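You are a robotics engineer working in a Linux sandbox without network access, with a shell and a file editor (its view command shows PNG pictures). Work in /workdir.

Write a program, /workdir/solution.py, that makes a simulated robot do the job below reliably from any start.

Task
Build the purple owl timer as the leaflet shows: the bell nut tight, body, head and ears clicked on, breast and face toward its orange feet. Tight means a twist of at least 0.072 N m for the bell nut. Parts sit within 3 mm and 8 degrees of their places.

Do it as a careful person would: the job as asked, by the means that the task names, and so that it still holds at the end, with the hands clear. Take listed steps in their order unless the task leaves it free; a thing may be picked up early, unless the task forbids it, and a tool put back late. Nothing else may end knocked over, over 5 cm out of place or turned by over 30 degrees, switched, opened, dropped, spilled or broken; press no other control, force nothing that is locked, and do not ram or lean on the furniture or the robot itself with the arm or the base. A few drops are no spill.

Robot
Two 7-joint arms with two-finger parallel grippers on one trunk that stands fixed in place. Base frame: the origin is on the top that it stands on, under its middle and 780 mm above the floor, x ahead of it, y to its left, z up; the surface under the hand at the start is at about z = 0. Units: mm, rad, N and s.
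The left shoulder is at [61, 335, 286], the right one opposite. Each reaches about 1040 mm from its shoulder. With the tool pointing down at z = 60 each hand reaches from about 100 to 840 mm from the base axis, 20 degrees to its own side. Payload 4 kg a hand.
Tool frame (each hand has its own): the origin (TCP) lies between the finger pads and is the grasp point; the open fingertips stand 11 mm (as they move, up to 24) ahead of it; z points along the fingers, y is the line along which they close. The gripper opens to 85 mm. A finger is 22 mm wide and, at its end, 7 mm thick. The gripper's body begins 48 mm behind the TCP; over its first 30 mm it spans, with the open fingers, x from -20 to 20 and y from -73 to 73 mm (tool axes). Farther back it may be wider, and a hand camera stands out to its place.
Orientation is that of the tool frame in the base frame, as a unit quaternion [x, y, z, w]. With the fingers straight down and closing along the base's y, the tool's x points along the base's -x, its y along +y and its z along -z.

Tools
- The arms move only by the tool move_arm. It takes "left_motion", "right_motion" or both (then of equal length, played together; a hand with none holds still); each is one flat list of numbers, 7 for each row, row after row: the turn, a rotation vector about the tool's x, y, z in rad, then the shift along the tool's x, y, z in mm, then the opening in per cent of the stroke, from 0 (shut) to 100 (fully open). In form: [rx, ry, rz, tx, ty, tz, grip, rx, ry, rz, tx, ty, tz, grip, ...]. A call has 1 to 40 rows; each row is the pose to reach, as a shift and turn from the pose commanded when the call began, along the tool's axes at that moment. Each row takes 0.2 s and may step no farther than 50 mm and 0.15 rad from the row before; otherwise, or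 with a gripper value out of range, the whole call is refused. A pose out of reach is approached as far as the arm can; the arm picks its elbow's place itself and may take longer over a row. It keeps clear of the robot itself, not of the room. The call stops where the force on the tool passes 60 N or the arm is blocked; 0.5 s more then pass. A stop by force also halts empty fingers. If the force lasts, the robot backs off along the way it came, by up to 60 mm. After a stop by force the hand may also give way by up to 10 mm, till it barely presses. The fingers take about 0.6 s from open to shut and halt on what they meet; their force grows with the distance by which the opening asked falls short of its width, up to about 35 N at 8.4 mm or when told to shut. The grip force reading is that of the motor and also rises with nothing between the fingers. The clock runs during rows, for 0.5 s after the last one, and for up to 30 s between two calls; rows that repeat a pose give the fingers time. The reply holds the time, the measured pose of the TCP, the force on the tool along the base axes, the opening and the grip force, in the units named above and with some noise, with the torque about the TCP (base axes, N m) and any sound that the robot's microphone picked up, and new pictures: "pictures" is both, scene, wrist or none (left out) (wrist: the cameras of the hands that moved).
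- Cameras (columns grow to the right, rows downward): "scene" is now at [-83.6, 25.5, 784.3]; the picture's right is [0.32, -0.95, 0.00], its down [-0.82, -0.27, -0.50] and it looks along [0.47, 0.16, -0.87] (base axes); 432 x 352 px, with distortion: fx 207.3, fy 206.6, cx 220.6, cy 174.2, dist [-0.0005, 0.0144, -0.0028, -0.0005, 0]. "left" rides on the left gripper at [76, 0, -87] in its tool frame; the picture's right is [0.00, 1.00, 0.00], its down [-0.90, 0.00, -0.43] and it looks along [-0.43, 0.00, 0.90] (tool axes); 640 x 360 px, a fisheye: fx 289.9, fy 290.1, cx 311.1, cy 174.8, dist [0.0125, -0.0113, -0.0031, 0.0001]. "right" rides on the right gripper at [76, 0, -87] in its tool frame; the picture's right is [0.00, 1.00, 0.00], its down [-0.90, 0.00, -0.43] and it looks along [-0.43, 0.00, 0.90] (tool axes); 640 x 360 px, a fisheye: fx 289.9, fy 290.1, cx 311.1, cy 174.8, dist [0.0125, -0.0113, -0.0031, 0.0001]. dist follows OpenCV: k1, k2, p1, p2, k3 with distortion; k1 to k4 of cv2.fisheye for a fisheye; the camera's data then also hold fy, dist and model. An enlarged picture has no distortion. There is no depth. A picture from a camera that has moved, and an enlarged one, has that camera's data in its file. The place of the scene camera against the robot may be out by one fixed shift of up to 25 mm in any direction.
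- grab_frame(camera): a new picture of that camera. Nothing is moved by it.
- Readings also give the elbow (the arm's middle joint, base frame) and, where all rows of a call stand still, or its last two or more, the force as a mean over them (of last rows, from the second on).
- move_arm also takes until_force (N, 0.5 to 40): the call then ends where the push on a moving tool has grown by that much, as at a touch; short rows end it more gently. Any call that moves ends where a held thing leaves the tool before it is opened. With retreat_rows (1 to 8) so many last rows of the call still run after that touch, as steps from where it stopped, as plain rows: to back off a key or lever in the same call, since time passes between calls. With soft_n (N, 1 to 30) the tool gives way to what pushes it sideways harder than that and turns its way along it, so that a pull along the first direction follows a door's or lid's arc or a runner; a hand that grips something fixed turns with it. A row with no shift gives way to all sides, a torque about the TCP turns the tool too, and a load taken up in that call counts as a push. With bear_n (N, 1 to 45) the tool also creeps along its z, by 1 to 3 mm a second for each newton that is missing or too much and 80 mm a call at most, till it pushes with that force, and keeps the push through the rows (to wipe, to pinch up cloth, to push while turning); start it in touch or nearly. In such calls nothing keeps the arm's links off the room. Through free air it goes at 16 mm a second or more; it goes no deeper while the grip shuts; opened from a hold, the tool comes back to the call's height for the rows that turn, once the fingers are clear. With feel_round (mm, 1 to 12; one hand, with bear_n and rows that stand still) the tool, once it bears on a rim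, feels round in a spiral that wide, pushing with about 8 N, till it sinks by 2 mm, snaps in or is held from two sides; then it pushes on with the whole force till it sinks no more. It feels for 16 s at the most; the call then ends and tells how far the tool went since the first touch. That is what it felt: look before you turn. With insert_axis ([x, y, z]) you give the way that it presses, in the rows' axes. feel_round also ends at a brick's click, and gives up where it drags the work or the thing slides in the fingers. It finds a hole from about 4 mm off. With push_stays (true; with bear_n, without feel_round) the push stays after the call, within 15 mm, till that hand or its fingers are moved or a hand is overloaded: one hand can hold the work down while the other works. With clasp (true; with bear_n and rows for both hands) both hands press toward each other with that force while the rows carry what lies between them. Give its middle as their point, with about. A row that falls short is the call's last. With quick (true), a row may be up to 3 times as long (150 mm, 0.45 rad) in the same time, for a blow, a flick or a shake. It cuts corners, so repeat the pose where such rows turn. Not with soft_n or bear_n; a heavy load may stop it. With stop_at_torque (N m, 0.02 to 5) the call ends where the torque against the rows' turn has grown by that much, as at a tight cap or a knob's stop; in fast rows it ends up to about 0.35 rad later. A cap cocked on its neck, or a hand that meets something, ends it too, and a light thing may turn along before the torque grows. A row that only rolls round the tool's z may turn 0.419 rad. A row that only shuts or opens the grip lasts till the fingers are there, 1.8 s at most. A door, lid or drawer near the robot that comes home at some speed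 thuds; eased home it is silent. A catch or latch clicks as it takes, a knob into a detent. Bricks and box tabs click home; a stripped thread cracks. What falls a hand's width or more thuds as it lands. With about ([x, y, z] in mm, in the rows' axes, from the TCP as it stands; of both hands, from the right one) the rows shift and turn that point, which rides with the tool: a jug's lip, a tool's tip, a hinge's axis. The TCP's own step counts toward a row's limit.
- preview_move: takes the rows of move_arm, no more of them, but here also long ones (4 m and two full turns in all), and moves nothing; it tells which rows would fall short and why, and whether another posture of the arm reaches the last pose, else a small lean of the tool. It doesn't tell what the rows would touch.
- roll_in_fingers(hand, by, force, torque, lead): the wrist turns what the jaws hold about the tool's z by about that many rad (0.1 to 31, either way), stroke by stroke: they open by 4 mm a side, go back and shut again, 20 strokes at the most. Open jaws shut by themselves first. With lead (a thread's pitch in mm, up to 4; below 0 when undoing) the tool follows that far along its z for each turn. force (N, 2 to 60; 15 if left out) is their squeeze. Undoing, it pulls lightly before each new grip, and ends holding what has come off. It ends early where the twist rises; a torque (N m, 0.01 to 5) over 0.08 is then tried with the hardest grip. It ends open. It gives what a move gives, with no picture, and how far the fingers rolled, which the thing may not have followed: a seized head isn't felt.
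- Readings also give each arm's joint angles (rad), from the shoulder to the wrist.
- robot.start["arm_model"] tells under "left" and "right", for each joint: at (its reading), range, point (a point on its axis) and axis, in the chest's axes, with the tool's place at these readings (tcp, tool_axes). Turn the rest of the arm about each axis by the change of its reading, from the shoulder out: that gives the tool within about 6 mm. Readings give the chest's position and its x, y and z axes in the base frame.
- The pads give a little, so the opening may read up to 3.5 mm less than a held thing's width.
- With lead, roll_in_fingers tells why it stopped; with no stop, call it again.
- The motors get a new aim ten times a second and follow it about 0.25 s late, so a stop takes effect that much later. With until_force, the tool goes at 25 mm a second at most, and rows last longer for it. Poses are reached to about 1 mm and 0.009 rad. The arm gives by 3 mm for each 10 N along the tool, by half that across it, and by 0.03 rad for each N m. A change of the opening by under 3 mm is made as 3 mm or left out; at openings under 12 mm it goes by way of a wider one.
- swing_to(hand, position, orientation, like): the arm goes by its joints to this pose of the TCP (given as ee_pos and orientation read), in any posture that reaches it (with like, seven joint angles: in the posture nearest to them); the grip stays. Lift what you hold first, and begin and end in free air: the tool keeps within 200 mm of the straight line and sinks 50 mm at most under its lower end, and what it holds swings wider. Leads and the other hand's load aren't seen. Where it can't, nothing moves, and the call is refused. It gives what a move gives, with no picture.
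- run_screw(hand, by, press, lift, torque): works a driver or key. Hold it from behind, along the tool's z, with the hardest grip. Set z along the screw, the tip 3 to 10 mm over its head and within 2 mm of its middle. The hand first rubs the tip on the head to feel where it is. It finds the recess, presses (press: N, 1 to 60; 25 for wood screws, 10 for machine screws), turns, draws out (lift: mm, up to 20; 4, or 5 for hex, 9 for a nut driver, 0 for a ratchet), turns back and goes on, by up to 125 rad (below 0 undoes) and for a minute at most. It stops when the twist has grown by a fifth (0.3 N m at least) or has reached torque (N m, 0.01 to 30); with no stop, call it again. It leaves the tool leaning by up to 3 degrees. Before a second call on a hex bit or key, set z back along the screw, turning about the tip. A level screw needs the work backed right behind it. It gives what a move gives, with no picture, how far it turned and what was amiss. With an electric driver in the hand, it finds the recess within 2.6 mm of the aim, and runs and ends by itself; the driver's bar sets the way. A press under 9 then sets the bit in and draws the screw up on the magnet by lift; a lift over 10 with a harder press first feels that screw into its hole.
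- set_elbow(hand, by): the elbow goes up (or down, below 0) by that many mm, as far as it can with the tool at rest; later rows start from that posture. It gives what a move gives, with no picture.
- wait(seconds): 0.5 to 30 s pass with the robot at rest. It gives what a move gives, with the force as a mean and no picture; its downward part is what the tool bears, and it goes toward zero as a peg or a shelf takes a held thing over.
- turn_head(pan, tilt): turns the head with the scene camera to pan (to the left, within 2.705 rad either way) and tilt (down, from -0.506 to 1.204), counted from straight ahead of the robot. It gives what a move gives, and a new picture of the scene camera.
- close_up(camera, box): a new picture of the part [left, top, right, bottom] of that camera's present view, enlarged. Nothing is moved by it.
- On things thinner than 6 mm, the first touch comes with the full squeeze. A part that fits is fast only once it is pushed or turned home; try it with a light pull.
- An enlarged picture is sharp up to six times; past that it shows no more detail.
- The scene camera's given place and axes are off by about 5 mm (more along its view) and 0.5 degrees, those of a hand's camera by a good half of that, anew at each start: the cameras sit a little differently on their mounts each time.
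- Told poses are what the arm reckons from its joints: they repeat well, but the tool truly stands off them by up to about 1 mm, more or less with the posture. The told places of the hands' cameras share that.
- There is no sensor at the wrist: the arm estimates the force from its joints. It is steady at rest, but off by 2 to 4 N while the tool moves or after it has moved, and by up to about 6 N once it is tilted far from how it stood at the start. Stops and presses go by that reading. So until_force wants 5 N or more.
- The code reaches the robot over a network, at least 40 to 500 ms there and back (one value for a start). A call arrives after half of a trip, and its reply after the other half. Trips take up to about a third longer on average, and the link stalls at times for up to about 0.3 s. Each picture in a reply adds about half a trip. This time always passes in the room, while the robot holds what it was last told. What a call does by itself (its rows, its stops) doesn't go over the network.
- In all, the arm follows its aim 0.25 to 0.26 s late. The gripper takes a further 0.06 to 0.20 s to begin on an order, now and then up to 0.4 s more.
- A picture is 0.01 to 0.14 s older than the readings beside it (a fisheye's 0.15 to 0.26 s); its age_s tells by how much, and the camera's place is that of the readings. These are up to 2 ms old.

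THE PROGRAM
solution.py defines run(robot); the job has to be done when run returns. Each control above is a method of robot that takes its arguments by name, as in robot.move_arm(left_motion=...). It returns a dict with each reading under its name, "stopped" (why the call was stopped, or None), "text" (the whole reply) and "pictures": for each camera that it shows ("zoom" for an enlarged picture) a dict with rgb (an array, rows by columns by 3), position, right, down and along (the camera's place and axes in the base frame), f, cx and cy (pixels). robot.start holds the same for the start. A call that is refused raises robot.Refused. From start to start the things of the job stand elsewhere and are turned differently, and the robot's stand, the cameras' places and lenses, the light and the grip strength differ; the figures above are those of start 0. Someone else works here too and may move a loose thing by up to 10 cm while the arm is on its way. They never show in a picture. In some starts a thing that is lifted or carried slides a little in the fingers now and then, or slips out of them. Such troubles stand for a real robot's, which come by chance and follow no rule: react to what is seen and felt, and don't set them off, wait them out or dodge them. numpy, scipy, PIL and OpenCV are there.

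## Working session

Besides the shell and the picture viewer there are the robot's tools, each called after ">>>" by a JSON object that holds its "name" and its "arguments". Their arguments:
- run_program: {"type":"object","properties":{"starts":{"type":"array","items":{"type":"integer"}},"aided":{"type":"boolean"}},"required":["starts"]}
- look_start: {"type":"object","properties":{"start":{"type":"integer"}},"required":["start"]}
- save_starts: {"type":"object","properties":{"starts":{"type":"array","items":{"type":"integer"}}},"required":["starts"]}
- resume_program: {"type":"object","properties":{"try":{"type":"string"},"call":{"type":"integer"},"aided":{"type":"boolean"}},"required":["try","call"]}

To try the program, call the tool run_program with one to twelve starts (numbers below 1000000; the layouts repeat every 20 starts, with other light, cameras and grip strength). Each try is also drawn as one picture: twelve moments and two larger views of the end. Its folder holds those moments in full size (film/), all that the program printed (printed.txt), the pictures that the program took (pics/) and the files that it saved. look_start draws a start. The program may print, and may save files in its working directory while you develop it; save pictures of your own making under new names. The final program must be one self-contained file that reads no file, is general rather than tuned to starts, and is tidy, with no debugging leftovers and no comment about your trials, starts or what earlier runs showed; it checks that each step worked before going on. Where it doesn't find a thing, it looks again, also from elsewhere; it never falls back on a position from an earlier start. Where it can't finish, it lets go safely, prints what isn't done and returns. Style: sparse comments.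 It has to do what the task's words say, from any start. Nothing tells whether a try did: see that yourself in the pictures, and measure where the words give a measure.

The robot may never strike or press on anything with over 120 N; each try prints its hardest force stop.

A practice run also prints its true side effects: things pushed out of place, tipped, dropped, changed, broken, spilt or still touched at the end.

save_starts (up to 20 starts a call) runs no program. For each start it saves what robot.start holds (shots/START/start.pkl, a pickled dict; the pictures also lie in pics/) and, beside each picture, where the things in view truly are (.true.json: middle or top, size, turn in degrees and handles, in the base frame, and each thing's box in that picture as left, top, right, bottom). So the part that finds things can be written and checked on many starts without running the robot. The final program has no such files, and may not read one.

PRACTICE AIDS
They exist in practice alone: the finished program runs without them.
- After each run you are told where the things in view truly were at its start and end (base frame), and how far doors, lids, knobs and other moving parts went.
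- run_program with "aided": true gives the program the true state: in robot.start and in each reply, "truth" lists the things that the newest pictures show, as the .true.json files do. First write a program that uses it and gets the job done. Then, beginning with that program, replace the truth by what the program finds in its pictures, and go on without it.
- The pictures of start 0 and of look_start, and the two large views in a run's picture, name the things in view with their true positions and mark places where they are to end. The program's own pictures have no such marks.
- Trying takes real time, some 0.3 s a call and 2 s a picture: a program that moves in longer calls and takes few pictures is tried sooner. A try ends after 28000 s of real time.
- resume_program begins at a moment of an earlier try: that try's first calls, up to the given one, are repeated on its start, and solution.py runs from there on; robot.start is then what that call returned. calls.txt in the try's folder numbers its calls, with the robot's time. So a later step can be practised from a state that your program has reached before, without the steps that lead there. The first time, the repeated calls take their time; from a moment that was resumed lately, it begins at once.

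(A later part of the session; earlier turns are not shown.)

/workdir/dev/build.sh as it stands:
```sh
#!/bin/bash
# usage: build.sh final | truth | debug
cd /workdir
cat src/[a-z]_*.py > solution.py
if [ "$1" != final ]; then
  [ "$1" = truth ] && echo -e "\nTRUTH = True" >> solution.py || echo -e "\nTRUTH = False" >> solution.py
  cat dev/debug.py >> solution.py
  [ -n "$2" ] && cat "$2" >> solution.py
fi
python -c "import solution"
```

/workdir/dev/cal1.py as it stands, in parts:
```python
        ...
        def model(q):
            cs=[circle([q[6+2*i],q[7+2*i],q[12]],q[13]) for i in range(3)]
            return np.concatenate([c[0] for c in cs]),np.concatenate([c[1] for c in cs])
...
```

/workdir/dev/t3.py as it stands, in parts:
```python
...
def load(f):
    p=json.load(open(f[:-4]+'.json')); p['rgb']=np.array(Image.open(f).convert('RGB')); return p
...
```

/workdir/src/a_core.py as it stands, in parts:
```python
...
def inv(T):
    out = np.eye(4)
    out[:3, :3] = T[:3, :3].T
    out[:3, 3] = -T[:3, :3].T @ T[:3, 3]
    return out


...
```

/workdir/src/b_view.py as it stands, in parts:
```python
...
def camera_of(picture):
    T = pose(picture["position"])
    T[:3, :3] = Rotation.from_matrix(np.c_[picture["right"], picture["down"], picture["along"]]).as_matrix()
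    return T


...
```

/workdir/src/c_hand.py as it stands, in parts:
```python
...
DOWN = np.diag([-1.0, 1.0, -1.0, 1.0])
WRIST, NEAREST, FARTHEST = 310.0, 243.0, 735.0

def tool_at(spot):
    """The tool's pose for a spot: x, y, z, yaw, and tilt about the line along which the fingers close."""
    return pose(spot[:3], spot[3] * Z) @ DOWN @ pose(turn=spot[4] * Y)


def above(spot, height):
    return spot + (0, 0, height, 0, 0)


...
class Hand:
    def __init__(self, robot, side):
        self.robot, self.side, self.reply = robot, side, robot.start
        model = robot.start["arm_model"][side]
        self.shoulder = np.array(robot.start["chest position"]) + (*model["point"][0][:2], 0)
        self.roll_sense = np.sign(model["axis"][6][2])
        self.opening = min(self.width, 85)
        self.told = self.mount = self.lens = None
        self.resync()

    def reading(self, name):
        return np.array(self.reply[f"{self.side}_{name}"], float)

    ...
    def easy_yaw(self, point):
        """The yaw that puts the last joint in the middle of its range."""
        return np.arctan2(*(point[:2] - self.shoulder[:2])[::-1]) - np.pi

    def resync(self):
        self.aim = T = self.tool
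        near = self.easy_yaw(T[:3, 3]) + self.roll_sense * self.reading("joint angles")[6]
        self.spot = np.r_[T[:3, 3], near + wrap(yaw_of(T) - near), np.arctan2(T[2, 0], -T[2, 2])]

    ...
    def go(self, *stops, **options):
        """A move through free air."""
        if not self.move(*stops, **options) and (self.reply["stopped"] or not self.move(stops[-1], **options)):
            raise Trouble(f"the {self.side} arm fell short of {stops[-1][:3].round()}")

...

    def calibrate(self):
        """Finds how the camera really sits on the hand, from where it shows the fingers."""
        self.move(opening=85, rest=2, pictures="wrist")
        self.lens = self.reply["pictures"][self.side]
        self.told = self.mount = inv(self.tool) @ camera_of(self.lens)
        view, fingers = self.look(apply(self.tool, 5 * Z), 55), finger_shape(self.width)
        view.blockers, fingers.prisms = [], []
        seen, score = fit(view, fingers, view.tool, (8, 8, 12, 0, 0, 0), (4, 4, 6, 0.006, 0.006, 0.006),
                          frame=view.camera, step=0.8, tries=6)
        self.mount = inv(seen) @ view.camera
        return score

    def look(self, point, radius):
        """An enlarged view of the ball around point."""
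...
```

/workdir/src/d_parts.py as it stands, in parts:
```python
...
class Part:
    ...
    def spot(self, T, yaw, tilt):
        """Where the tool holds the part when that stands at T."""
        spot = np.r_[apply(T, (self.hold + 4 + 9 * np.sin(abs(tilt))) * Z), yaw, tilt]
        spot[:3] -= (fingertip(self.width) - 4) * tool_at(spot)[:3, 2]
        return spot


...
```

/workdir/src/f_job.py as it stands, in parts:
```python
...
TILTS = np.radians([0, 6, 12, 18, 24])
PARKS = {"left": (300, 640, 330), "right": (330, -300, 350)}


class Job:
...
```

>>> {"name": "run_program", "arguments": {"starts": [7,16]}}

```text
start 7: the program ran to its end; ended at 97 s after 216 calls; force stops 0; side effects: none; picture: runs/014_start7/film.png
truly, at the start (base frame, mm): gold gear middle [195.0, 222.0, 43.0], turned -90.0 degrees; white gear middle [195.0, 277.0, 43.0], turned -90.0 degrees; red gear middle [195.0, 332.0, 43.0], turned -90.0 degrees; spring barrel middle [205.0, 12.0, 43.0], turned -90.0 degrees; gear bridge middle [215.0, -73.0, 42.0], turned -90.0 degrees; timer bell middle [275.0, 247.0, 41.0], turned -90.0 degrees; owl wing middle [385.0, -93.0, 59.0], turned -90.0 degrees; owl wing middle [385.0, -33.0, 59.0], turned -90.0 degrees; bell nut middle [275.0, 327.0, 42.0], turned -90.0 degrees; owl body middle [375.0, 297.0, 66.0], turned -90.0 degrees; owl head middle [376.0, 176.0, 58.0], turned -90.0 degrees; ear tuft middle [305.0, -43.0, 46.0], turned -90.0 degrees; ear tuft middle [305.0, -95.0, 46.0], turned -90.0 degrees; salt spout flap middle [471.0, -221.0, 137.0], turned to -0.0 degrees (shut 0.0, open 55.0); owl leaflet middle [563.0, 143.0, 133.0], turned -94.0 degrees; timer base middle [339.0, 62.0, 66.0], turned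 -90.0 degrees
truly, at the end (base frame, mm): gold gear middle [195.0, 222.0, 43.0], turned -90.0 degrees; white gear middle [195.0, 277.0, 43.0], turned -90.0 degrees; red gear middle [195.0, 332.0, 43.0], turned -90.0 degrees; spring barrel middle [205.0, 12.0, 43.0], turned -90.0 degrees; gear bridge middle [215.0, -73.0, 42.0], turned -90.0 degrees; timer bell middle [275.0, 247.0, 41.0], turned -90.0 degrees; owl wing middle [385.0, -93.0, 59.0], turned -90.0 degrees; owl wing middle [385.0, -33.0, 59.0], turned -90.0 degrees; bell nut middle [275.0, 327.0, 42.0], turned -90.0 degrees; owl body middle [375.0, 297.0, 66.0], turned -90.0 degrees; owl head middle [376.0, 176.0, 58.0], turned -90.0 degrees; ear tuft middle [305.0, -43.0, 46.0], turned -90.0 degrees; ear tuft middle [305.0, -95.0, 46.0], turned -90.0 degrees; salt spout flap middle [471.0, -221.0, 137.0], turned to -0.0 degrees (shut 0.0, open 55.0); maple block middle [295.0, 122.0, 23.0], turned -90.0 degrees; owl leaflet middle [563.0, 143.0, 133.0], turned -94.0 degrees
truly, parts that move: salt spout flap turns from 0 (shut) to 55 (open) degrees: -0 at the start, -0 to -0 on the way, -0 at the end
[-0.    0.36  1.29  1.59 -0.35  1.46 -1.83]
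right 10.7 [ 329.9 -300.3  349.7] [-0.04 -0.09 -0.13  1.81 -0.01  1.43  0.02] [  21.  -334.   705.1] None
left 20.1 [299.9 640.3 329.7] [-0.87  0.2   0.07  1.56 -0.02  1.39  0.02] [110.  397.  697.9] None
332 [[0, 1, 1, 1, 1, 1], [1, 1, 1, 1, 0, 0]]
382 [[1, 1, 1, 1, 1, 1], [1, 1, 1, 1, 0, 0]]
432 [[0, 0, 0, 0, 0, 0], [0, 1, 1, 0, 0, 0]]
left 33.4 [159.4 720.  330.4] [-1.3   0.22  0.04  1.53 -0.01  1.39  0.02] [ 79.9 420.  696. ] None
332 [[0, 1, 1, 1, 1, 1], [1, 1, 1, 1, 0, 0]]
382 [[1, 1, 1, 1, 1, 1], [1, 1, 1, 1, 0, 0]]
432 [[0, 0, 0, 0, 0, 0], [0, 1, 1, 1, 0, 0]]
left 46.6 [ 19.9 729.6 329.8] [-1.63  0.22  0.05  1.53 -0.02  1.39  0.02] [ 49.  422.1 696.1] None
332 [[0, 1, 1, 1, 1, 1], [1, 1, 1, 1, 0, 0]]
382 [[1, 1, 1, 1, 1, 1], [1, 1, 1, 1, 0, 0]]
432 [[0, 0, 0, 0, 0, 0], [0, 1, 1, 1, 0, 0]]
[-0.66  0.16 -0.73  2.12  0.14  0.91 -0.2 ]
222 [[1, 1, 1, 0, 0], [1, 1, 1, 1, 0], [1, 1, 1, 1, 0], [1, 1, 1, 1, 1]]
277 [[0, 0, 0, 0, 0], [1, 1, 1, 1, 0], [1, 1, 1, 1, 0], [1, 1, 1, 1, 1]]
332 [[0, 0, 0, 0, 0], [0, 1, 1, 1, 0], [1, 1, 1, 1, 1], [1, 1, 1, 1, 1]]
382 [[0, 0, 0, 0, 0], [0, 0, 1, 1, 1], [0, 1, 1, 1, 1], [1, 1, 1, 1, 1]]
432 [[0, 0, 1, 1, 1], [0, 1, 1, 1, 1], [0, 1, 1, 1, 1], [0, 1, 1, 1, 1]]

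start 16: the program ran to its end; ended at 61 s after 216 calls; force stops 0; side effects: none; picture: runs/014_start16/film.png
truly, at the start (base frame, mm): gold gear middle [195.0, 222.0, 43.0], turned -90.0 degrees; white gear middle [195.0, 277.0, 43.0], turned -90.0 degrees; red gear middle [195.0, 332.0, 43.0], turned -90.0 degrees; spring barrel middle [205.0, 12.0, 43.0], turned -90.0 degrees; gear bridge middle [215.0, -73.0, 42.0], turned -90.0 degrees; timer bell middle [275.0, 247.0, 41.0], turned -90.0 degrees; owl wing middle [385.0, -93.0, 59.0], turned -90.0 degrees; owl wing middle [385.0, -33.0, 59.0], turned -90.0 degrees; bell nut middle [275.0, 327.0, 42.0], turned -90.0 degrees; owl body middle [375.0, 297.0, 66.0], turned -90.0 degrees; owl head middle [376.0, 176.0, 58.0], turned -90.0 degrees; ear tuft middle [305.0, -43.0, 46.0], turned -90.0 degrees; ear tuft middle [305.0, -95.0, 46.0], turned -90.0 degrees; salt spout flap middle [471.0, -221.0, 137.0], turned to -0.0 degrees (shut 0.0, open 55.0); timer base middle [339.0, 62.0, 66.0], turned -90.0 degrees; salt canister middle [486.0, -218.0, 68.0], turned -43.0 degrees
truly, at the end (base frame, mm): gold gear middle [195.0, 222.0, 43.0], turned -90.0 degrees; white gear middle [195.0, 277.0, 43.0], turned -90.0 degrees; red gear middle [195.0, 332.0, 43.0], turned -90.0 degrees; spring barrel middle [205.0, 12.0, 43.0], turned -90.0 degrees; gear bridge middle [215.0, -73.0, 42.0], turned -90.0 degrees; timer bell middle [275.0, 247.0, 41.0], turned -90.0 degrees; owl wing middle [385.0, -93.0, 59.0], turned -90.0 degrees; owl wing middle [385.0, -33.0, 59.0], turned -90.0 degrees; bell nut middle [275.0, 327.0, 42.0], turned -90.0 degrees; owl body middle [375.0, 297.0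, 66.0], turned -90.0 degrees; owl head middle [376.0, 176.0, 58.0], turned -90.0 degrees; ear tuft middle [305.0, -43.0, 46.0], turned -90.0 degrees; ear tuft middle [305.0, -95.0, 46.0], turned -90.0 degrees; salt spout flap middle [471.0, -221.0, 137.0], turned to -0.0 degrees (shut 0.0, open 55.0); maple block middle [295.0, 122.0, 23.0], turned -90.0 degrees; tub lid middle [406.0, -294.0, 52.0], turned -104.0 degrees
truly, parts that move: salt spout flap turns from 0 (shut) to 55 (open) degrees: -0 at the start, -0 to -0 on the way, -0 at the end
[ 1.46 -1.07  1.02  1.58  1.    2.05  2.96]
right 10.0 [ 329.7 -300.   349.9] [-0.06 -0.09 -0.14  1.81 -0.02  1.43  0.03] [  19.9 -333.   704.9] None
left 22.3 [300.  639.8 329.7] [-0.89  0.2   0.02  1.56 -0.    1.38  0.01] [107.9 398.9 698.1] None
332 [[0, 1, 1, 1, 1, 1], [1, 1, 1, 1, 0, 0]]
382 [[1, 1, 1, 1, 1, 1], [1, 1, 1, 1, 0, 0]]
432 [[0, 0, 0, 0, 0, 0], [0, 1, 1, 0, 0, 0]]
left 29.2 [160.1 720.1 329.5] [-1.29  0.23  0.04  1.53 -0.01  1.39  0.02] [ 81.  422.1 695.9] None
332 [[0, 1, 1, 1, 1, 1], [1, 1, 1, 1, 0, 0]]
382 [[1, 1, 1, 1, 1, 1], [1, 1, 1, 1, 0, 0]]
432 [[0, 0, 0, 0, 0, 0], [0, 1, 1, 1, 0, 0]]
left 35.9 [ 19.7 729.3 330. ] [-1.63  0.22  0.06  1.53 -0.02  1.39  0.02] [ 48.9 422.  696. ] None
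332 [[0, 1, 1, 1, 1, 1], [1, 1, 1, 1, 0, 0]]
382 [[1, 1, 1, 1, 1, 1], [1, 1, 1, 1, 0, 0]]
432 [[0, 0, 0, 0, 0, 0], [0, 1, 1, 1, 0, 0]]
[-0.66  0.17 -0.74  2.12  0.15  0.91 -0.21]
222 [[1, 1, 1, 0, 0], [1, 1, 1, 1, 0], [1, 1, 1, 1, 0], [1, 1, 1, 1, 1]]
277 [[0, 0, 0, 0, 0], [1, 1, 1, 1, 0], [1, 1, 1, 1, 0], [1, 1, 1, 1, 1]]
332 [[0, 0, 0, 0, 0], [0, 0, 1, 1, 0], [1, 1, 1, 1, 1], [1, 1, 1, 1, 1]]
382 [[0, 0, 0, 0, 0], [0, 0, 1, 1, 1], [0, 1, 1, 1, 1], [1, 1, 1, 1, 1]]
432 [[0, 0, 1, 1, 1], [0, 1, 1, 1, 1], [0, 1, 1, 1, 1], [0, 1, 1, 1, 1]]
```

```bash
cd /workdir; python - <<'EOF'
s=open('src/c_hand.py').read()
s=s.replace('''        self.roll_sense = np.sign(model["axis"][6][2])
        self.opening = min(self.width, 85)
        self.told = self.mount = self.lens = None
''','''        self.swivel_sense, self.roll_sense = np.sign(np.array(model["axis"])[[0, 6], 2])
        self.opening = min(self.width, 85)
        self.lens = robot.start["pictures"][side]
        self.told = self.mount = inv(self.tool) @ camera_of(self.lens)
        self.calibrated = self.parked = False
''')
s=s.replace('''    def calibrate(self):''','''    def park(self):
        """Goes up and aside, and takes the posture with the elbow on top."""
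        place = np.array(PARKS[self.side], float)
        self.go(above(self.spot, max(0, 280 - self.spot[2])), np.r_[place, self.spot[3], 0], rest=0)
        yaw = self.easy_yaw(place)
        quaternion = Rotation.from_matrix(tool_at(np.r_[place, yaw, 0])[:3, :3]).as_quat()
        self.reply = self.robot.swing_to(hand=self.side, position=place.tolist(), orientation=quaternion.tolist(),
                                         like=[self.swivel_sense * (yaw + np.pi), 0.2, 0, 1.6, 0, 1.35, 0])
        self.resync()

    def calibrate(self):''')
s=s.replace('WRIST, NEAREST','PARKS = {"left": (260, 670, 330), "right": (400, -290, 370)}\nWRIST, NEAREST')
open('src/c_hand.py','w').write(s)
s=open('src/f_job.py').read()
s=s.replace('PARKS = {"left": (300, 640, 330), "right": (330, -300, 350)}\n','')
open('src/f_job.py','w').write(s)
EOF
cat > /tmp/x.py <<'EOF'

def run(robot):
    job = Job(robot)
    L, R = job.hands
    L.park(); R.park()
    pic = robot.start["pictures"]["scene"]
    logs = np.log(pic["rgb"].astype(float) + 15)
    v, u = np.nonzero((logs[..., 2] - logs[..., 1] > 0.3) & (logs[..., 0] - logs[..., 1] > 0.12))
    rays = np.c_[(u - pic["cx"]) / pic["f"], (v - pic["cy"]) / pic["f"], np.ones(len(u))] @ camera_of(pic)[:3, :3].T
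    c = np.median(np.array(pic["position"]) - rays * pic["position"][2] / rays[:, 2:], 0)
    out = []
    for dx in (-170, -40):
        P = c + (dx, 0, 36)
        R.go(np.r_[P + (6, 0, 243), -np.pi, 0], rest=2)
        for dy in (-220, 0, 220):
            w = R.look(P + (0, dy, 0), 130)
            out.append((dict(rgb=w.rgb, f=w.f, cx=w.centre[0], cy=w.centre[1]), w.camera, w.tool, w.width))
    pickle.dump((out, robot.start["truth"], c), open("survey.pkl", "wb"))
    print(len(u), c, L.reading("joint angles"), R.reading("joint angles"))
EOF
dev/build.sh truth /tmp/x.py
```

```text
(no output)
```

>>> {"name": "run_program", "arguments": {"starts": [21,29,34,36,37,38], "aided": true}}

```text
start 21: the program crashed; ended at 29 s after 6 calls; force stops 0; side effects: none; picture: runs/015_start21/film.png
truly, at the start (base frame, mm): gold gear middle [195.0, 322.0, 43.0], turned -90.0 degrees; white gear middle [195.0, 377.0, 43.0], turned -90.0 degrees; red gear middle [195.0, 432.0, 43.0], turned -90.0 degrees; spring barrel middle [205.0, 112.0, 43.0], turned -90.0 degrees; gear bridge middle [216.0, 27.0, 42.0], turned -90.0 degrees; timer bell middle [275.0, 347.0, 41.0], turned -90.0 degrees; owl wing middle [385.0, 7.0, 59.0], turned -90.0 degrees; owl wing middle [385.0, 67.0, 59.0], turned -90.0 degrees; bell nut middle [275.0, 427.0, 42.0], turned -90.0 degrees; owl body middle [375.0, 397.0, 66.0], turned -90.0 degrees; owl head middle [376.0, 276.0, 58.0], turned -90.0 degrees; ear tuft middle [305.0, 57.0, 46.0], turned -90.0 degrees; ear tuft middle [305.0, 5.0, 46.0], turned -90.0 degrees; salt spout flap middle [471.0, -121.0, 137.0], turned to -0.0 degrees (shut 0.0, open 55.0); timer base middle [339.0, 162.0, 66.0], turned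 -90.0 degrees; salt canister middle [486.0, -118.0, 68.0], turned -43.0 degrees
truly, at the end (base frame, mm): gold gear middle [195.0, 322.0, 43.0], turned -90.0 degrees; white gear middle [195.0, 377.0, 43.0], turned -90.0 degrees; red gear middle [195.0, 432.0, 43.0], turned -90.0 degrees; spring barrel middle [205.0, 112.0, 43.0], turned -90.0 degrees; gear bridge middle [216.0, 27.0, 42.0], turned -90.0 degrees; timer bell middle [275.0, 347.0, 41.0], turned -90.0 degrees; owl wing middle [385.0, 7.0, 59.0], turned -90.0 degrees; owl wing middle [385.0, 67.0, 59.0], turned -90.0 degrees; bell nut middle [275.0, 427.0, 42.0], turned -90.0 degrees; owl body middle [375.0, 397.0, 66.0], turned -90.0 degrees; owl head middle [376.0, 276.0, 58.0], turned -90.0 degrees; ear tuft middle [305.0, 57.0, 46.0], turned -90.0 degrees; ear tuft middle [305.0, 5.0, 46.0], turned -90.0 degrees; maple block middle [295.0, 222.0, 23.0], turned -90.0 degrees; timer base middle [339.0, 162.0, 66.0], turned -90.0 degrees; owl leaflet middle [556.0, 192.0, 133.0], turned -92.0 degrees
truly, parts that move: salt spout flap turns from 0 (shut) to 55 (open) degrees: -0 at the start, -0 to -0 on the way, -0 at the end; pepper mill head turns from 0 (shut) to 360 (open) degrees: 0 at the start, 0 to 0 on the way, 0 at the end
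Traceback (most recent call last):
  File "solution.py", line 957, in run
    R.go(np.r_[P + (6, 0, 243), -np.pi, 0], rest=2)
    ~~~~^^^^^^^^^^^^^^^^^^^^^^^^^^^^^^^^^^^^^^^^^^^
  File "solution.py", line 508, in go
    raise Trouble(f"the {self.side} arm fell short of {stops[-1][:3].round()}")
<run_path>.Trouble: the right arm fell short of [284. 319. 279.]

start 29: the program crashed; ended at 36 s after 6 calls; force stops 0; side effects: none; picture: runs/015_start29/film.png
truly, at the start (base frame, mm): gold gear middle [195.0, 222.0, 43.0], turned -90.0 degrees; white gear middle [195.0, 277.0, 43.0], turned -90.0 degrees; red gear middle [195.0, 332.0, 43.0], turned -90.0 degrees; spring barrel middle [205.0, 12.0, 43.0], turned -90.0 degrees; gear bridge middle [215.0, -73.0, 42.0], turned -90.0 degrees; timer bell middle [275.0, 247.0, 41.0], turned -90.0 degrees; owl wing middle [385.0, -93.0, 59.0], turned -90.0 degrees; owl wing middle [385.0, -33.0, 59.0], turned -90.0 degrees; bell nut middle [275.0, 327.0, 42.0], turned -90.0 degrees; owl body middle [375.0, 297.0, 66.0], turned -90.0 degrees; owl head middle [376.0, 176.0, 58.0], turned -90.0 degrees; ear tuft middle [305.0, -43.0, 46.0], turned -90.0 degrees; ear tuft middle [305.0, -95.0, 46.0], turned -90.0 degrees; salt spout flap middle [471.0, -221.0, 137.0], turned to -0.0 degrees (shut 0.0, open 55.0); owl leaflet middle [562.0, 106.0, 133.0], turned -91.0 degrees; timer base middle [339.0, 62.0, 66.0], turned -90.0 degrees
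truly, at the end (base frame, mm): gold gear middle [195.0, 222.0, 43.0], turned -90.0 degrees; white gear middle [195.0, 277.0, 43.0], turned -90.0 degrees; red gear middle [195.0, 332.0, 43.0], turned -90.0 degrees; spring barrel middle [205.0, 12.0, 43.0], turned -90.0 degrees; gear bridge middle [215.0, -73.0, 42.0], turned -90.0 degrees; timer bell middle [275.0, 247.0, 41.0], turned -90.0 degrees; owl wing middle [385.0, -93.0, 59.0], turned -90.0 degrees; owl wing middle [385.0, -33.0, 59.0], turned -90.0 degrees; bell nut middle [275.0, 327.0, 42.0], turned -90.0 degrees; owl body middle [375.0, 297.0, 66.0], turned -90.0 degrees; owl head middle [376.0, 176.0, 58.0], turned -90.0 degrees; ear tuft middle [305.0, -43.0, 46.0], turned -90.0 degrees; ear tuft middle [305.0, -95.0, 46.0], turned -90.0 degrees; maple block middle [295.0, 122.0, 23.0], turned -90.0 degrees; timer base middle [339.0, 62.0, 66.0], turned -90.0 degrees; owl leaflet middle [562.0, 106.0, 133.0], turned -91.0 degrees
truly, parts that move: salt spout flap turns from 0 (shut) to 55 (open) degrees: -0 at the start, -0 to -0 on the way, -0 at the end; pepper mill head turns from 0 (shut) to 360 (open) degrees: 0 at the start, 0 to 0 on the way, 0 at the end
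Traceback (most recent call last):
  File "solution.py", line 957, in run
    R.go(np.r_[P + (6, 0, 243), -np.pi, 0], rest=2)
    ~~~~^^^^^^^^^^^^^^^^^^^^^^^^^^^^^^^^^^^^^^^^^^^
  File "solution.py", line 508, in go
    raise Trouble(f"the {self.side} arm fell short of {stops[-1][:3].round()}")
<run_path>.Trouble: the right arm fell short of [276. 317. 279.]

start 34: the program crashed; ended at 28 s after 6 calls; force stops 0; side effects: none; picture: runs/015_start34/film.png
truly, at the start (base frame, mm): gold gear middle [245.0, 322.0, 43.0], turned -90.0 degrees; white gear middle [245.0, 377.0, 43.0], turned -90.0 degrees; red gear middle [245.0, 432.0, 43.0], turned -90.0 degrees; spring barrel middle [255.0, 112.0, 43.0], turned -90.0 degrees; gear bridge middle [266.0, 26.0, 42.0], turned -90.0 degrees; timer bell middle [325.0, 347.0, 41.0], turned -90.0 degrees; owl wing middle [435.0, 7.0, 59.0], turned -90.0 degrees; owl wing middle [435.0, 67.0, 59.0], turned -90.0 degrees; bell nut middle [325.0, 427.0, 42.0], turned -90.0 degrees; owl body middle [425.0, 397.0, 66.0], turned -90.0 degrees; owl head middle [426.0, 276.0, 58.0], turned -90.0 degrees; ear tuft middle [355.0, 57.0, 46.0], turned -90.0 degrees; ear tuft middle [355.0, 5.0, 46.0], turned -90.0 degrees; salt spout flap middle [521.0, -121.0, 137.0], turned to -0.0 degrees (shut 0.0, open 55.0); timer base middle [389.0, 162.0, 66.0], turned -90.0 degrees; measuring jug middle [346.0, -134.0, 53.0], turned -65.0 degrees
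truly, at the end (base frame, mm): gold gear middle [245.0, 322.0, 43.0], turned -90.0 degrees; white gear middle [245.0, 377.0, 43.0], turned -90.0 degrees; red gear middle [245.0, 432.0, 43.0], turned -90.0 degrees; spring barrel middle [255.0, 112.0, 43.0], turned -90.0 degrees; gear bridge middle [266.0, 26.0, 42.0], turned -90.0 degrees; timer bell middle [325.0, 347.0, 41.0], turned -90.0 degrees; owl wing middle [435.0, 7.0, 59.0], turned -90.0 degrees; owl wing middle [435.0, 67.0, 59.0], turned -90.0 degrees; bell nut middle [325.0, 427.0, 42.0], turned -90.0 degrees; owl body middle [425.0, 397.0, 66.0], turned -90.0 degrees; owl head middle [426.0, 276.0, 58.0], turned -90.0 degrees; ear tuft middle [355.0, 57.0, 46.0], turned -90.0 degrees; ear tuft middle [355.0, 5.0, 46.0], turned -90.0 degrees; timer base middle [389.0, 162.0, 66.0], turned -90.0 degrees; maple block middle [345.0, 222.0, 23.0], turned -90.0 degrees; owl leaflet middle [617.0, 248.0, 133.0], turned -92.0 degrees
truly, parts that move: salt spout flap turns from 0 (shut) to 55 (open) degrees: -0 at the start, -0 to -0 on the way, -0 at the end; pepper mill head turns from 0 (shut) to 360 (open) degrees: 0 at the start, 0 to 0 on the way, 0 at the end
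Traceback (most recent call last):
  File "solution.py", line 957, in run
    R.go(np.r_[P + (6, 0, 243), -np.pi, 0], rest=2)
    ~~~~^^^^^^^^^^^^^^^^^^^^^^^^^^^^^^^^^^^^^^^^^^^
  File "solution.py", line 508, in go
    raise Trouble(f"the {self.side} arm fell short of {stops[-1][:3].round()}")
<run_path>.Trouble: the right arm fell short of [338. 353. 279.]

start 36: the program ran to its end; ended at 34 s after 12 calls; force stops 0; side effects: none; picture: runs/015_start36/film.png
truly, at the start (base frame, mm): gold gear middle [195.0, 222.0, 43.0], turned -90.0 degrees; white gear middle [195.0, 277.0, 43.0], turned -90.0 degrees; red gear middle [195.0, 332.0, 43.0], turned -90.0 degrees; spring barrel middle [205.0, 12.0, 43.0], turned -90.0 degrees; gear bridge middle [216.0, -73.0, 42.0], turned -90.0 degrees; timer bell middle [275.0, 247.0, 41.0], turned -90.0 degrees; owl wing middle [385.0, -93.0, 59.0], turned -90.0 degrees; owl wing middle [385.0, -33.0, 59.0], turned -90.0 degrees; bell nut middle [275.0, 327.0, 42.0], turned -90.0 degrees; owl body middle [375.0, 297.0, 66.0], turned -90.0 degrees; owl head middle [376.0, 176.0, 58.0], turned -90.0 degrees; ear tuft middle [305.0, -43.0, 46.0], turned -90.0 degrees; ear tuft middle [305.0, -95.0, 46.0], turned -90.0 degrees; salt spout flap middle [471.0, -220.0, 137.0], turned to -0.0 degrees (shut 0.0, open 55.0); timer base middle [339.0, 62.0, 66.0], turned -90.0 degrees; owl leaflet middle [569.0, 86.0, 133.0], turned -83.0 degrees
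truly, at the end (base frame, mm): gold gear middle [195.0, 222.0, 43.0], turned -90.0 degrees; white gear middle [195.0, 277.0, 43.0], turned -90.0 degrees; red gear middle [195.0, 332.0, 43.0], turned -90.0 degrees; spring barrel middle [205.0, 12.0, 43.0], turned -90.0 degrees; gear bridge middle [216.0, -73.0, 42.0], turned -90.0 degrees; timer bell middle [275.0, 247.0, 41.0], turned -90.0 degrees; owl wing middle [385.0, -93.0, 59.0], turned -90.0 degrees; owl wing middle [385.0, -33.0, 59.0], turned -90.0 degrees; bell nut middle [275.0, 327.0, 42.0], turned -90.0 degrees; owl body middle [375.0, 297.0, 66.0], turned -90.0 degrees; owl head middle [376.0, 176.0, 58.0], turned -90.0 degrees; ear tuft middle [305.0, -43.0, 46.0], turned -90.0 degrees; ear tuft middle [305.0, -95.0, 46.0], turned -90.0 degrees; owl leaflet middle [569.0, 86.0, 133.0], turned -83.0 degrees; timer base middle [339.0, 62.0, 66.0], turned -90.0 degrees; maple block middle [295.0, 122.0, 23.0], turned -90.0 degrees
truly, parts that move: salt spout flap turns from 0 (shut) to 55 (open) degrees: -0 at the start, -0 to -0 on the way, -0 at the end; pepper mill head turns from 0 (shut) to 360 (open) degrees: 0 at the start, 0 to 0 on the way, 0 at the end
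558 [450.75 223.96   0.  ] [-1.06  0.21 -0.03  1.55  0.    1.39 -0.01] [ 0.98  1.   -0.14  0.33  0.12  1.82 -1.02]

start 37: the program crashed; ended at 37 s after 11 calls; force stops 0; side effects: none; picture: runs/015_start37/film.png
truly, at the start (base frame, mm): gold gear middle [195.0, 222.0, 43.0], turned -90.0 degrees; white gear middle [195.0, 277.0, 43.0], turned -90.0 degrees; red gear middle [195.0, 332.0, 43.0], turned -90.0 degrees; spring barrel middle [205.0, 12.0, 43.0], turned -90.0 degrees; gear bridge middle [215.0, -73.0, 42.0], turned -90.0 degrees; timer bell middle [275.0, 247.0, 41.0], turned -90.0 degrees; owl wing middle [385.0, -93.0, 59.0], turned -90.0 degrees; owl wing middle [385.0, -33.0, 59.0], turned -90.0 degrees; bell nut middle [275.0, 327.0, 42.0], turned -90.0 degrees; owl body middle [375.0, 297.0, 66.0], turned -90.0 degrees; owl head middle [376.0, 176.0, 58.0], turned -90.0 degrees; ear tuft middle [305.0, -43.0, 46.0], turned -90.0 degrees; ear tuft middle [305.0, -95.0, 46.0], turned -90.0 degrees; salt spout flap middle [471.0, -221.0, 137.0], turned to -0.0 degrees (shut 0.0, open 55.0); timer base middle [339.0, 62.0, 66.0], turned -90.0 degrees; owl leaflet middle [558.0, 80.0, 133.0], turned -91.0 degrees
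truly, at the end (base frame, mm): gold gear middle [195.0, 222.0, 43.0], turned -90.0 degrees; white gear middle [195.0, 277.0, 43.0], turned -90.0 degrees; red gear middle [195.0, 332.0, 43.0], turned -90.0 degrees; spring barrel middle [205.0, 12.0, 43.0], turned -90.0 degrees; gear bridge middle [215.0, -73.0, 42.0], turned -90.0 degrees; timer bell middle [275.0, 247.0, 41.0], turned -90.0 degrees; owl wing middle [385.0, -93.0, 59.0], turned -90.0 degrees; owl wing middle [385.0, -33.0, 59.0], turned -90.0 degrees; bell nut middle [275.0, 327.0, 42.0], turned -90.0 degrees; owl body middle [375.0, 297.0, 66.0], turned -90.0 degrees; owl head middle [376.0, 176.0, 58.0], turned -90.0 degrees; ear tuft middle [305.0, -43.0, 46.0], turned -90.0 degrees; ear tuft middle [305.0, -95.0, 46.0], turned -90.0 degrees; maple block middle [295.0, 122.0, 23.0], turned -90.0 degrees; timer base middle [339.0, 62.0, 66.0], turned -90.0 degrees; owl leaflet middle [558.0, 80.0, 133.0], turned -91.0 degrees
truly, parts that move: salt spout flap turns from 0 (shut) to 55 (open) degrees: -0 at the start, -0 to -0 on the way, -0 at the end; pepper mill head turns from 0 (shut) to 360 (open) degrees: 0 at the start, 0 to 0 on the way, 0 at the end
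Traceback (most recent call last):
  File "solution.py", line 957, in run
    R.go(np.r_[P + (6, 0, 243), -np.pi, 0], rest=2)
    ~~~~^^^^^^^^^^^^^^^^^^^^^^^^^^^^^^^^^^^^^^^^^^^
  File "solution.py", line 508, in go
    raise Trouble(f"the {self.side} arm fell short of {stops[-1][:3].round()}")
<run_path>.Trouble: the right arm fell short of [411. 283. 279.]

start 38: the program crashed; ended at 34 s after 10 calls; force stops 0; side effects: none; picture: runs/015_start38/film.png
truly, at the start (base frame, mm): gold gear middle [195.0, 222.0, 43.0], turned -90.0 degrees; white gear middle [195.0, 277.0, 43.0], turned -90.0 degrees; red gear middle [195.0, 332.0, 43.0], turned -90.0 degrees; spring barrel middle [205.0, 12.0, 43.0], turned -90.0 degrees; gear bridge middle [215.0, -73.0, 42.0], turned -90.0 degrees; timer bell middle [275.0, 247.0, 41.0], turned -90.0 degrees; owl wing middle [385.0, -93.0, 59.0], turned -90.0 degrees; owl wing middle [385.0, -33.0, 59.0], turned -90.0 degrees; bell nut middle [275.0, 327.0, 42.0], turned -90.0 degrees; owl body middle [375.0, 297.0, 66.0], turned -90.0 degrees; owl head middle [376.0, 176.0, 58.0], turned -90.0 degrees; ear tuft middle [305.0, -43.0, 46.0], turned -90.0 degrees; ear tuft middle [305.0, -95.0, 46.0], turned -90.0 degrees; owl leaflet middle [568.0, 107.0, 133.0], turned -86.0 degrees; salt spout flap middle [471.0, -221.0, 137.0], turned to -0.0 degrees (shut 0.0, open 55.0); timer base middle [339.0, 62.0, 66.0], turned -90.0 degrees
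truly, at the end (base frame, mm): gold gear middle [195.0, 222.0, 43.0], turned -90.0 degrees; white gear middle [195.0, 277.0, 43.0], turned -90.0 degrees; red gear middle [195.0, 332.0, 43.0], turned -90.0 degrees; spring barrel middle [205.0, 12.0, 43.0], turned -90.0 degrees; gear bridge middle [215.0, -73.0, 42.0], turned -90.0 degrees; timer bell middle [275.0, 247.0, 41.0], turned -90.0 degrees; owl wing middle [385.0, -93.0, 59.0], turned -90.0 degrees; owl wing middle [385.0, -33.0, 59.0], turned -90.0 degrees; bell nut middle [275.0, 327.0, 42.0], turned -90.0 degrees; owl body middle [375.0, 297.0, 66.0], turned -90.0 degrees; owl head middle [376.0, 176.0, 58.0], turned -90.0 degrees; ear tuft middle [305.0, -43.0, 46.0], turned -90.0 degrees; ear tuft middle [305.0, -95.0, 46.0], turned -90.0 degrees; maple block middle [295.0, 122.0, 23.0], turned -90.0 degrees; timer base middle [339.0, 62.0, 66.0], turned -90.0 degrees; owl leaflet middle [568.0, 107.0, 133.0], turned -86.0 degrees
truly, parts that move: salt spout flap turns from 0 (shut) to 55 (open) degrees: -0 at the start, -0 to -0 on the way, -0 at the end; pepper mill head turns from 0 (shut) to 360 (open) degrees: 0 at the start, 0 to 0 on the way, 0 at the end
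Traceback (most recent call last):
  File "solution.py", line 957, in run
    R.go(np.r_[P + (6, 0, 243), -np.pi, 0], rest=2)
    ~~~~^^^^^^^^^^^^^^^^^^^^^^^^^^^^^^^^^^^^^^^^^^^
  File "solution.py", line 508, in go
    raise Trouble(f"the {self.side} arm fell short of {stops[-1][:3].round()}")
<run_path>.Trouble: the right arm fell short of [418. 290. 279.]
```

```bash
cd /workdir; python - <<'EOF'
import pickle,numpy as np,json,glob,cv2
for s in range(20):
    st=pickle.load(open(f'shots/{s}/start.pkl','rb')); p=st['pictures']['scene']
    g=np.array(p['position'])-np.array(p['along'])*p['position'][2]/p['along'][2]
    t=json.load(open(glob.glob(f'shots/{s}/pics/*scene.true.json')[0]))
    t=t if isinstance(t,list) else t['things']
    c=[x for x in t if x['name']=='gold gear'][0]['centre']
    print(s,(g[:2]-np.array(c[:2])-(100,-100)).round(),end='; ')
out,_,_=pickle.load(open('runs/015_start36/survey.pkl','rb'))
ims=[cv2.resize(o[0]['rgb'][:,:,::-1],(520,520)) for o in out]
cv2.imwrite('/tmp/m.png',np.vstack([np.hstack(ims[3:][::-1]),np.hstack(ims[:3][::-1])]))
EOF
```

```text
0 [46. 45.]; 1 [-1. 14.]; 2 [39.  5.]; 3 [207. 137.]; 4 [ 38. -29.]; 5 [ 50. -24.]; 6 [ 39. -16.]; 7 [-99. -35.]; 8 [ 47. -23.]; 9 [  0. -35.]; 10 [ 47. -39.]; 11 [88. 17.]; 12 [ 48. -33.]; 13 [ 37. -59.]; 14 [ 54. -36.]; 15 [ 50. 169.]; 16 [-10.  39.]; 17 [-108.   -3.]; 18 [-101.  -25.]; 19 [ 41. -23.]; 
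```

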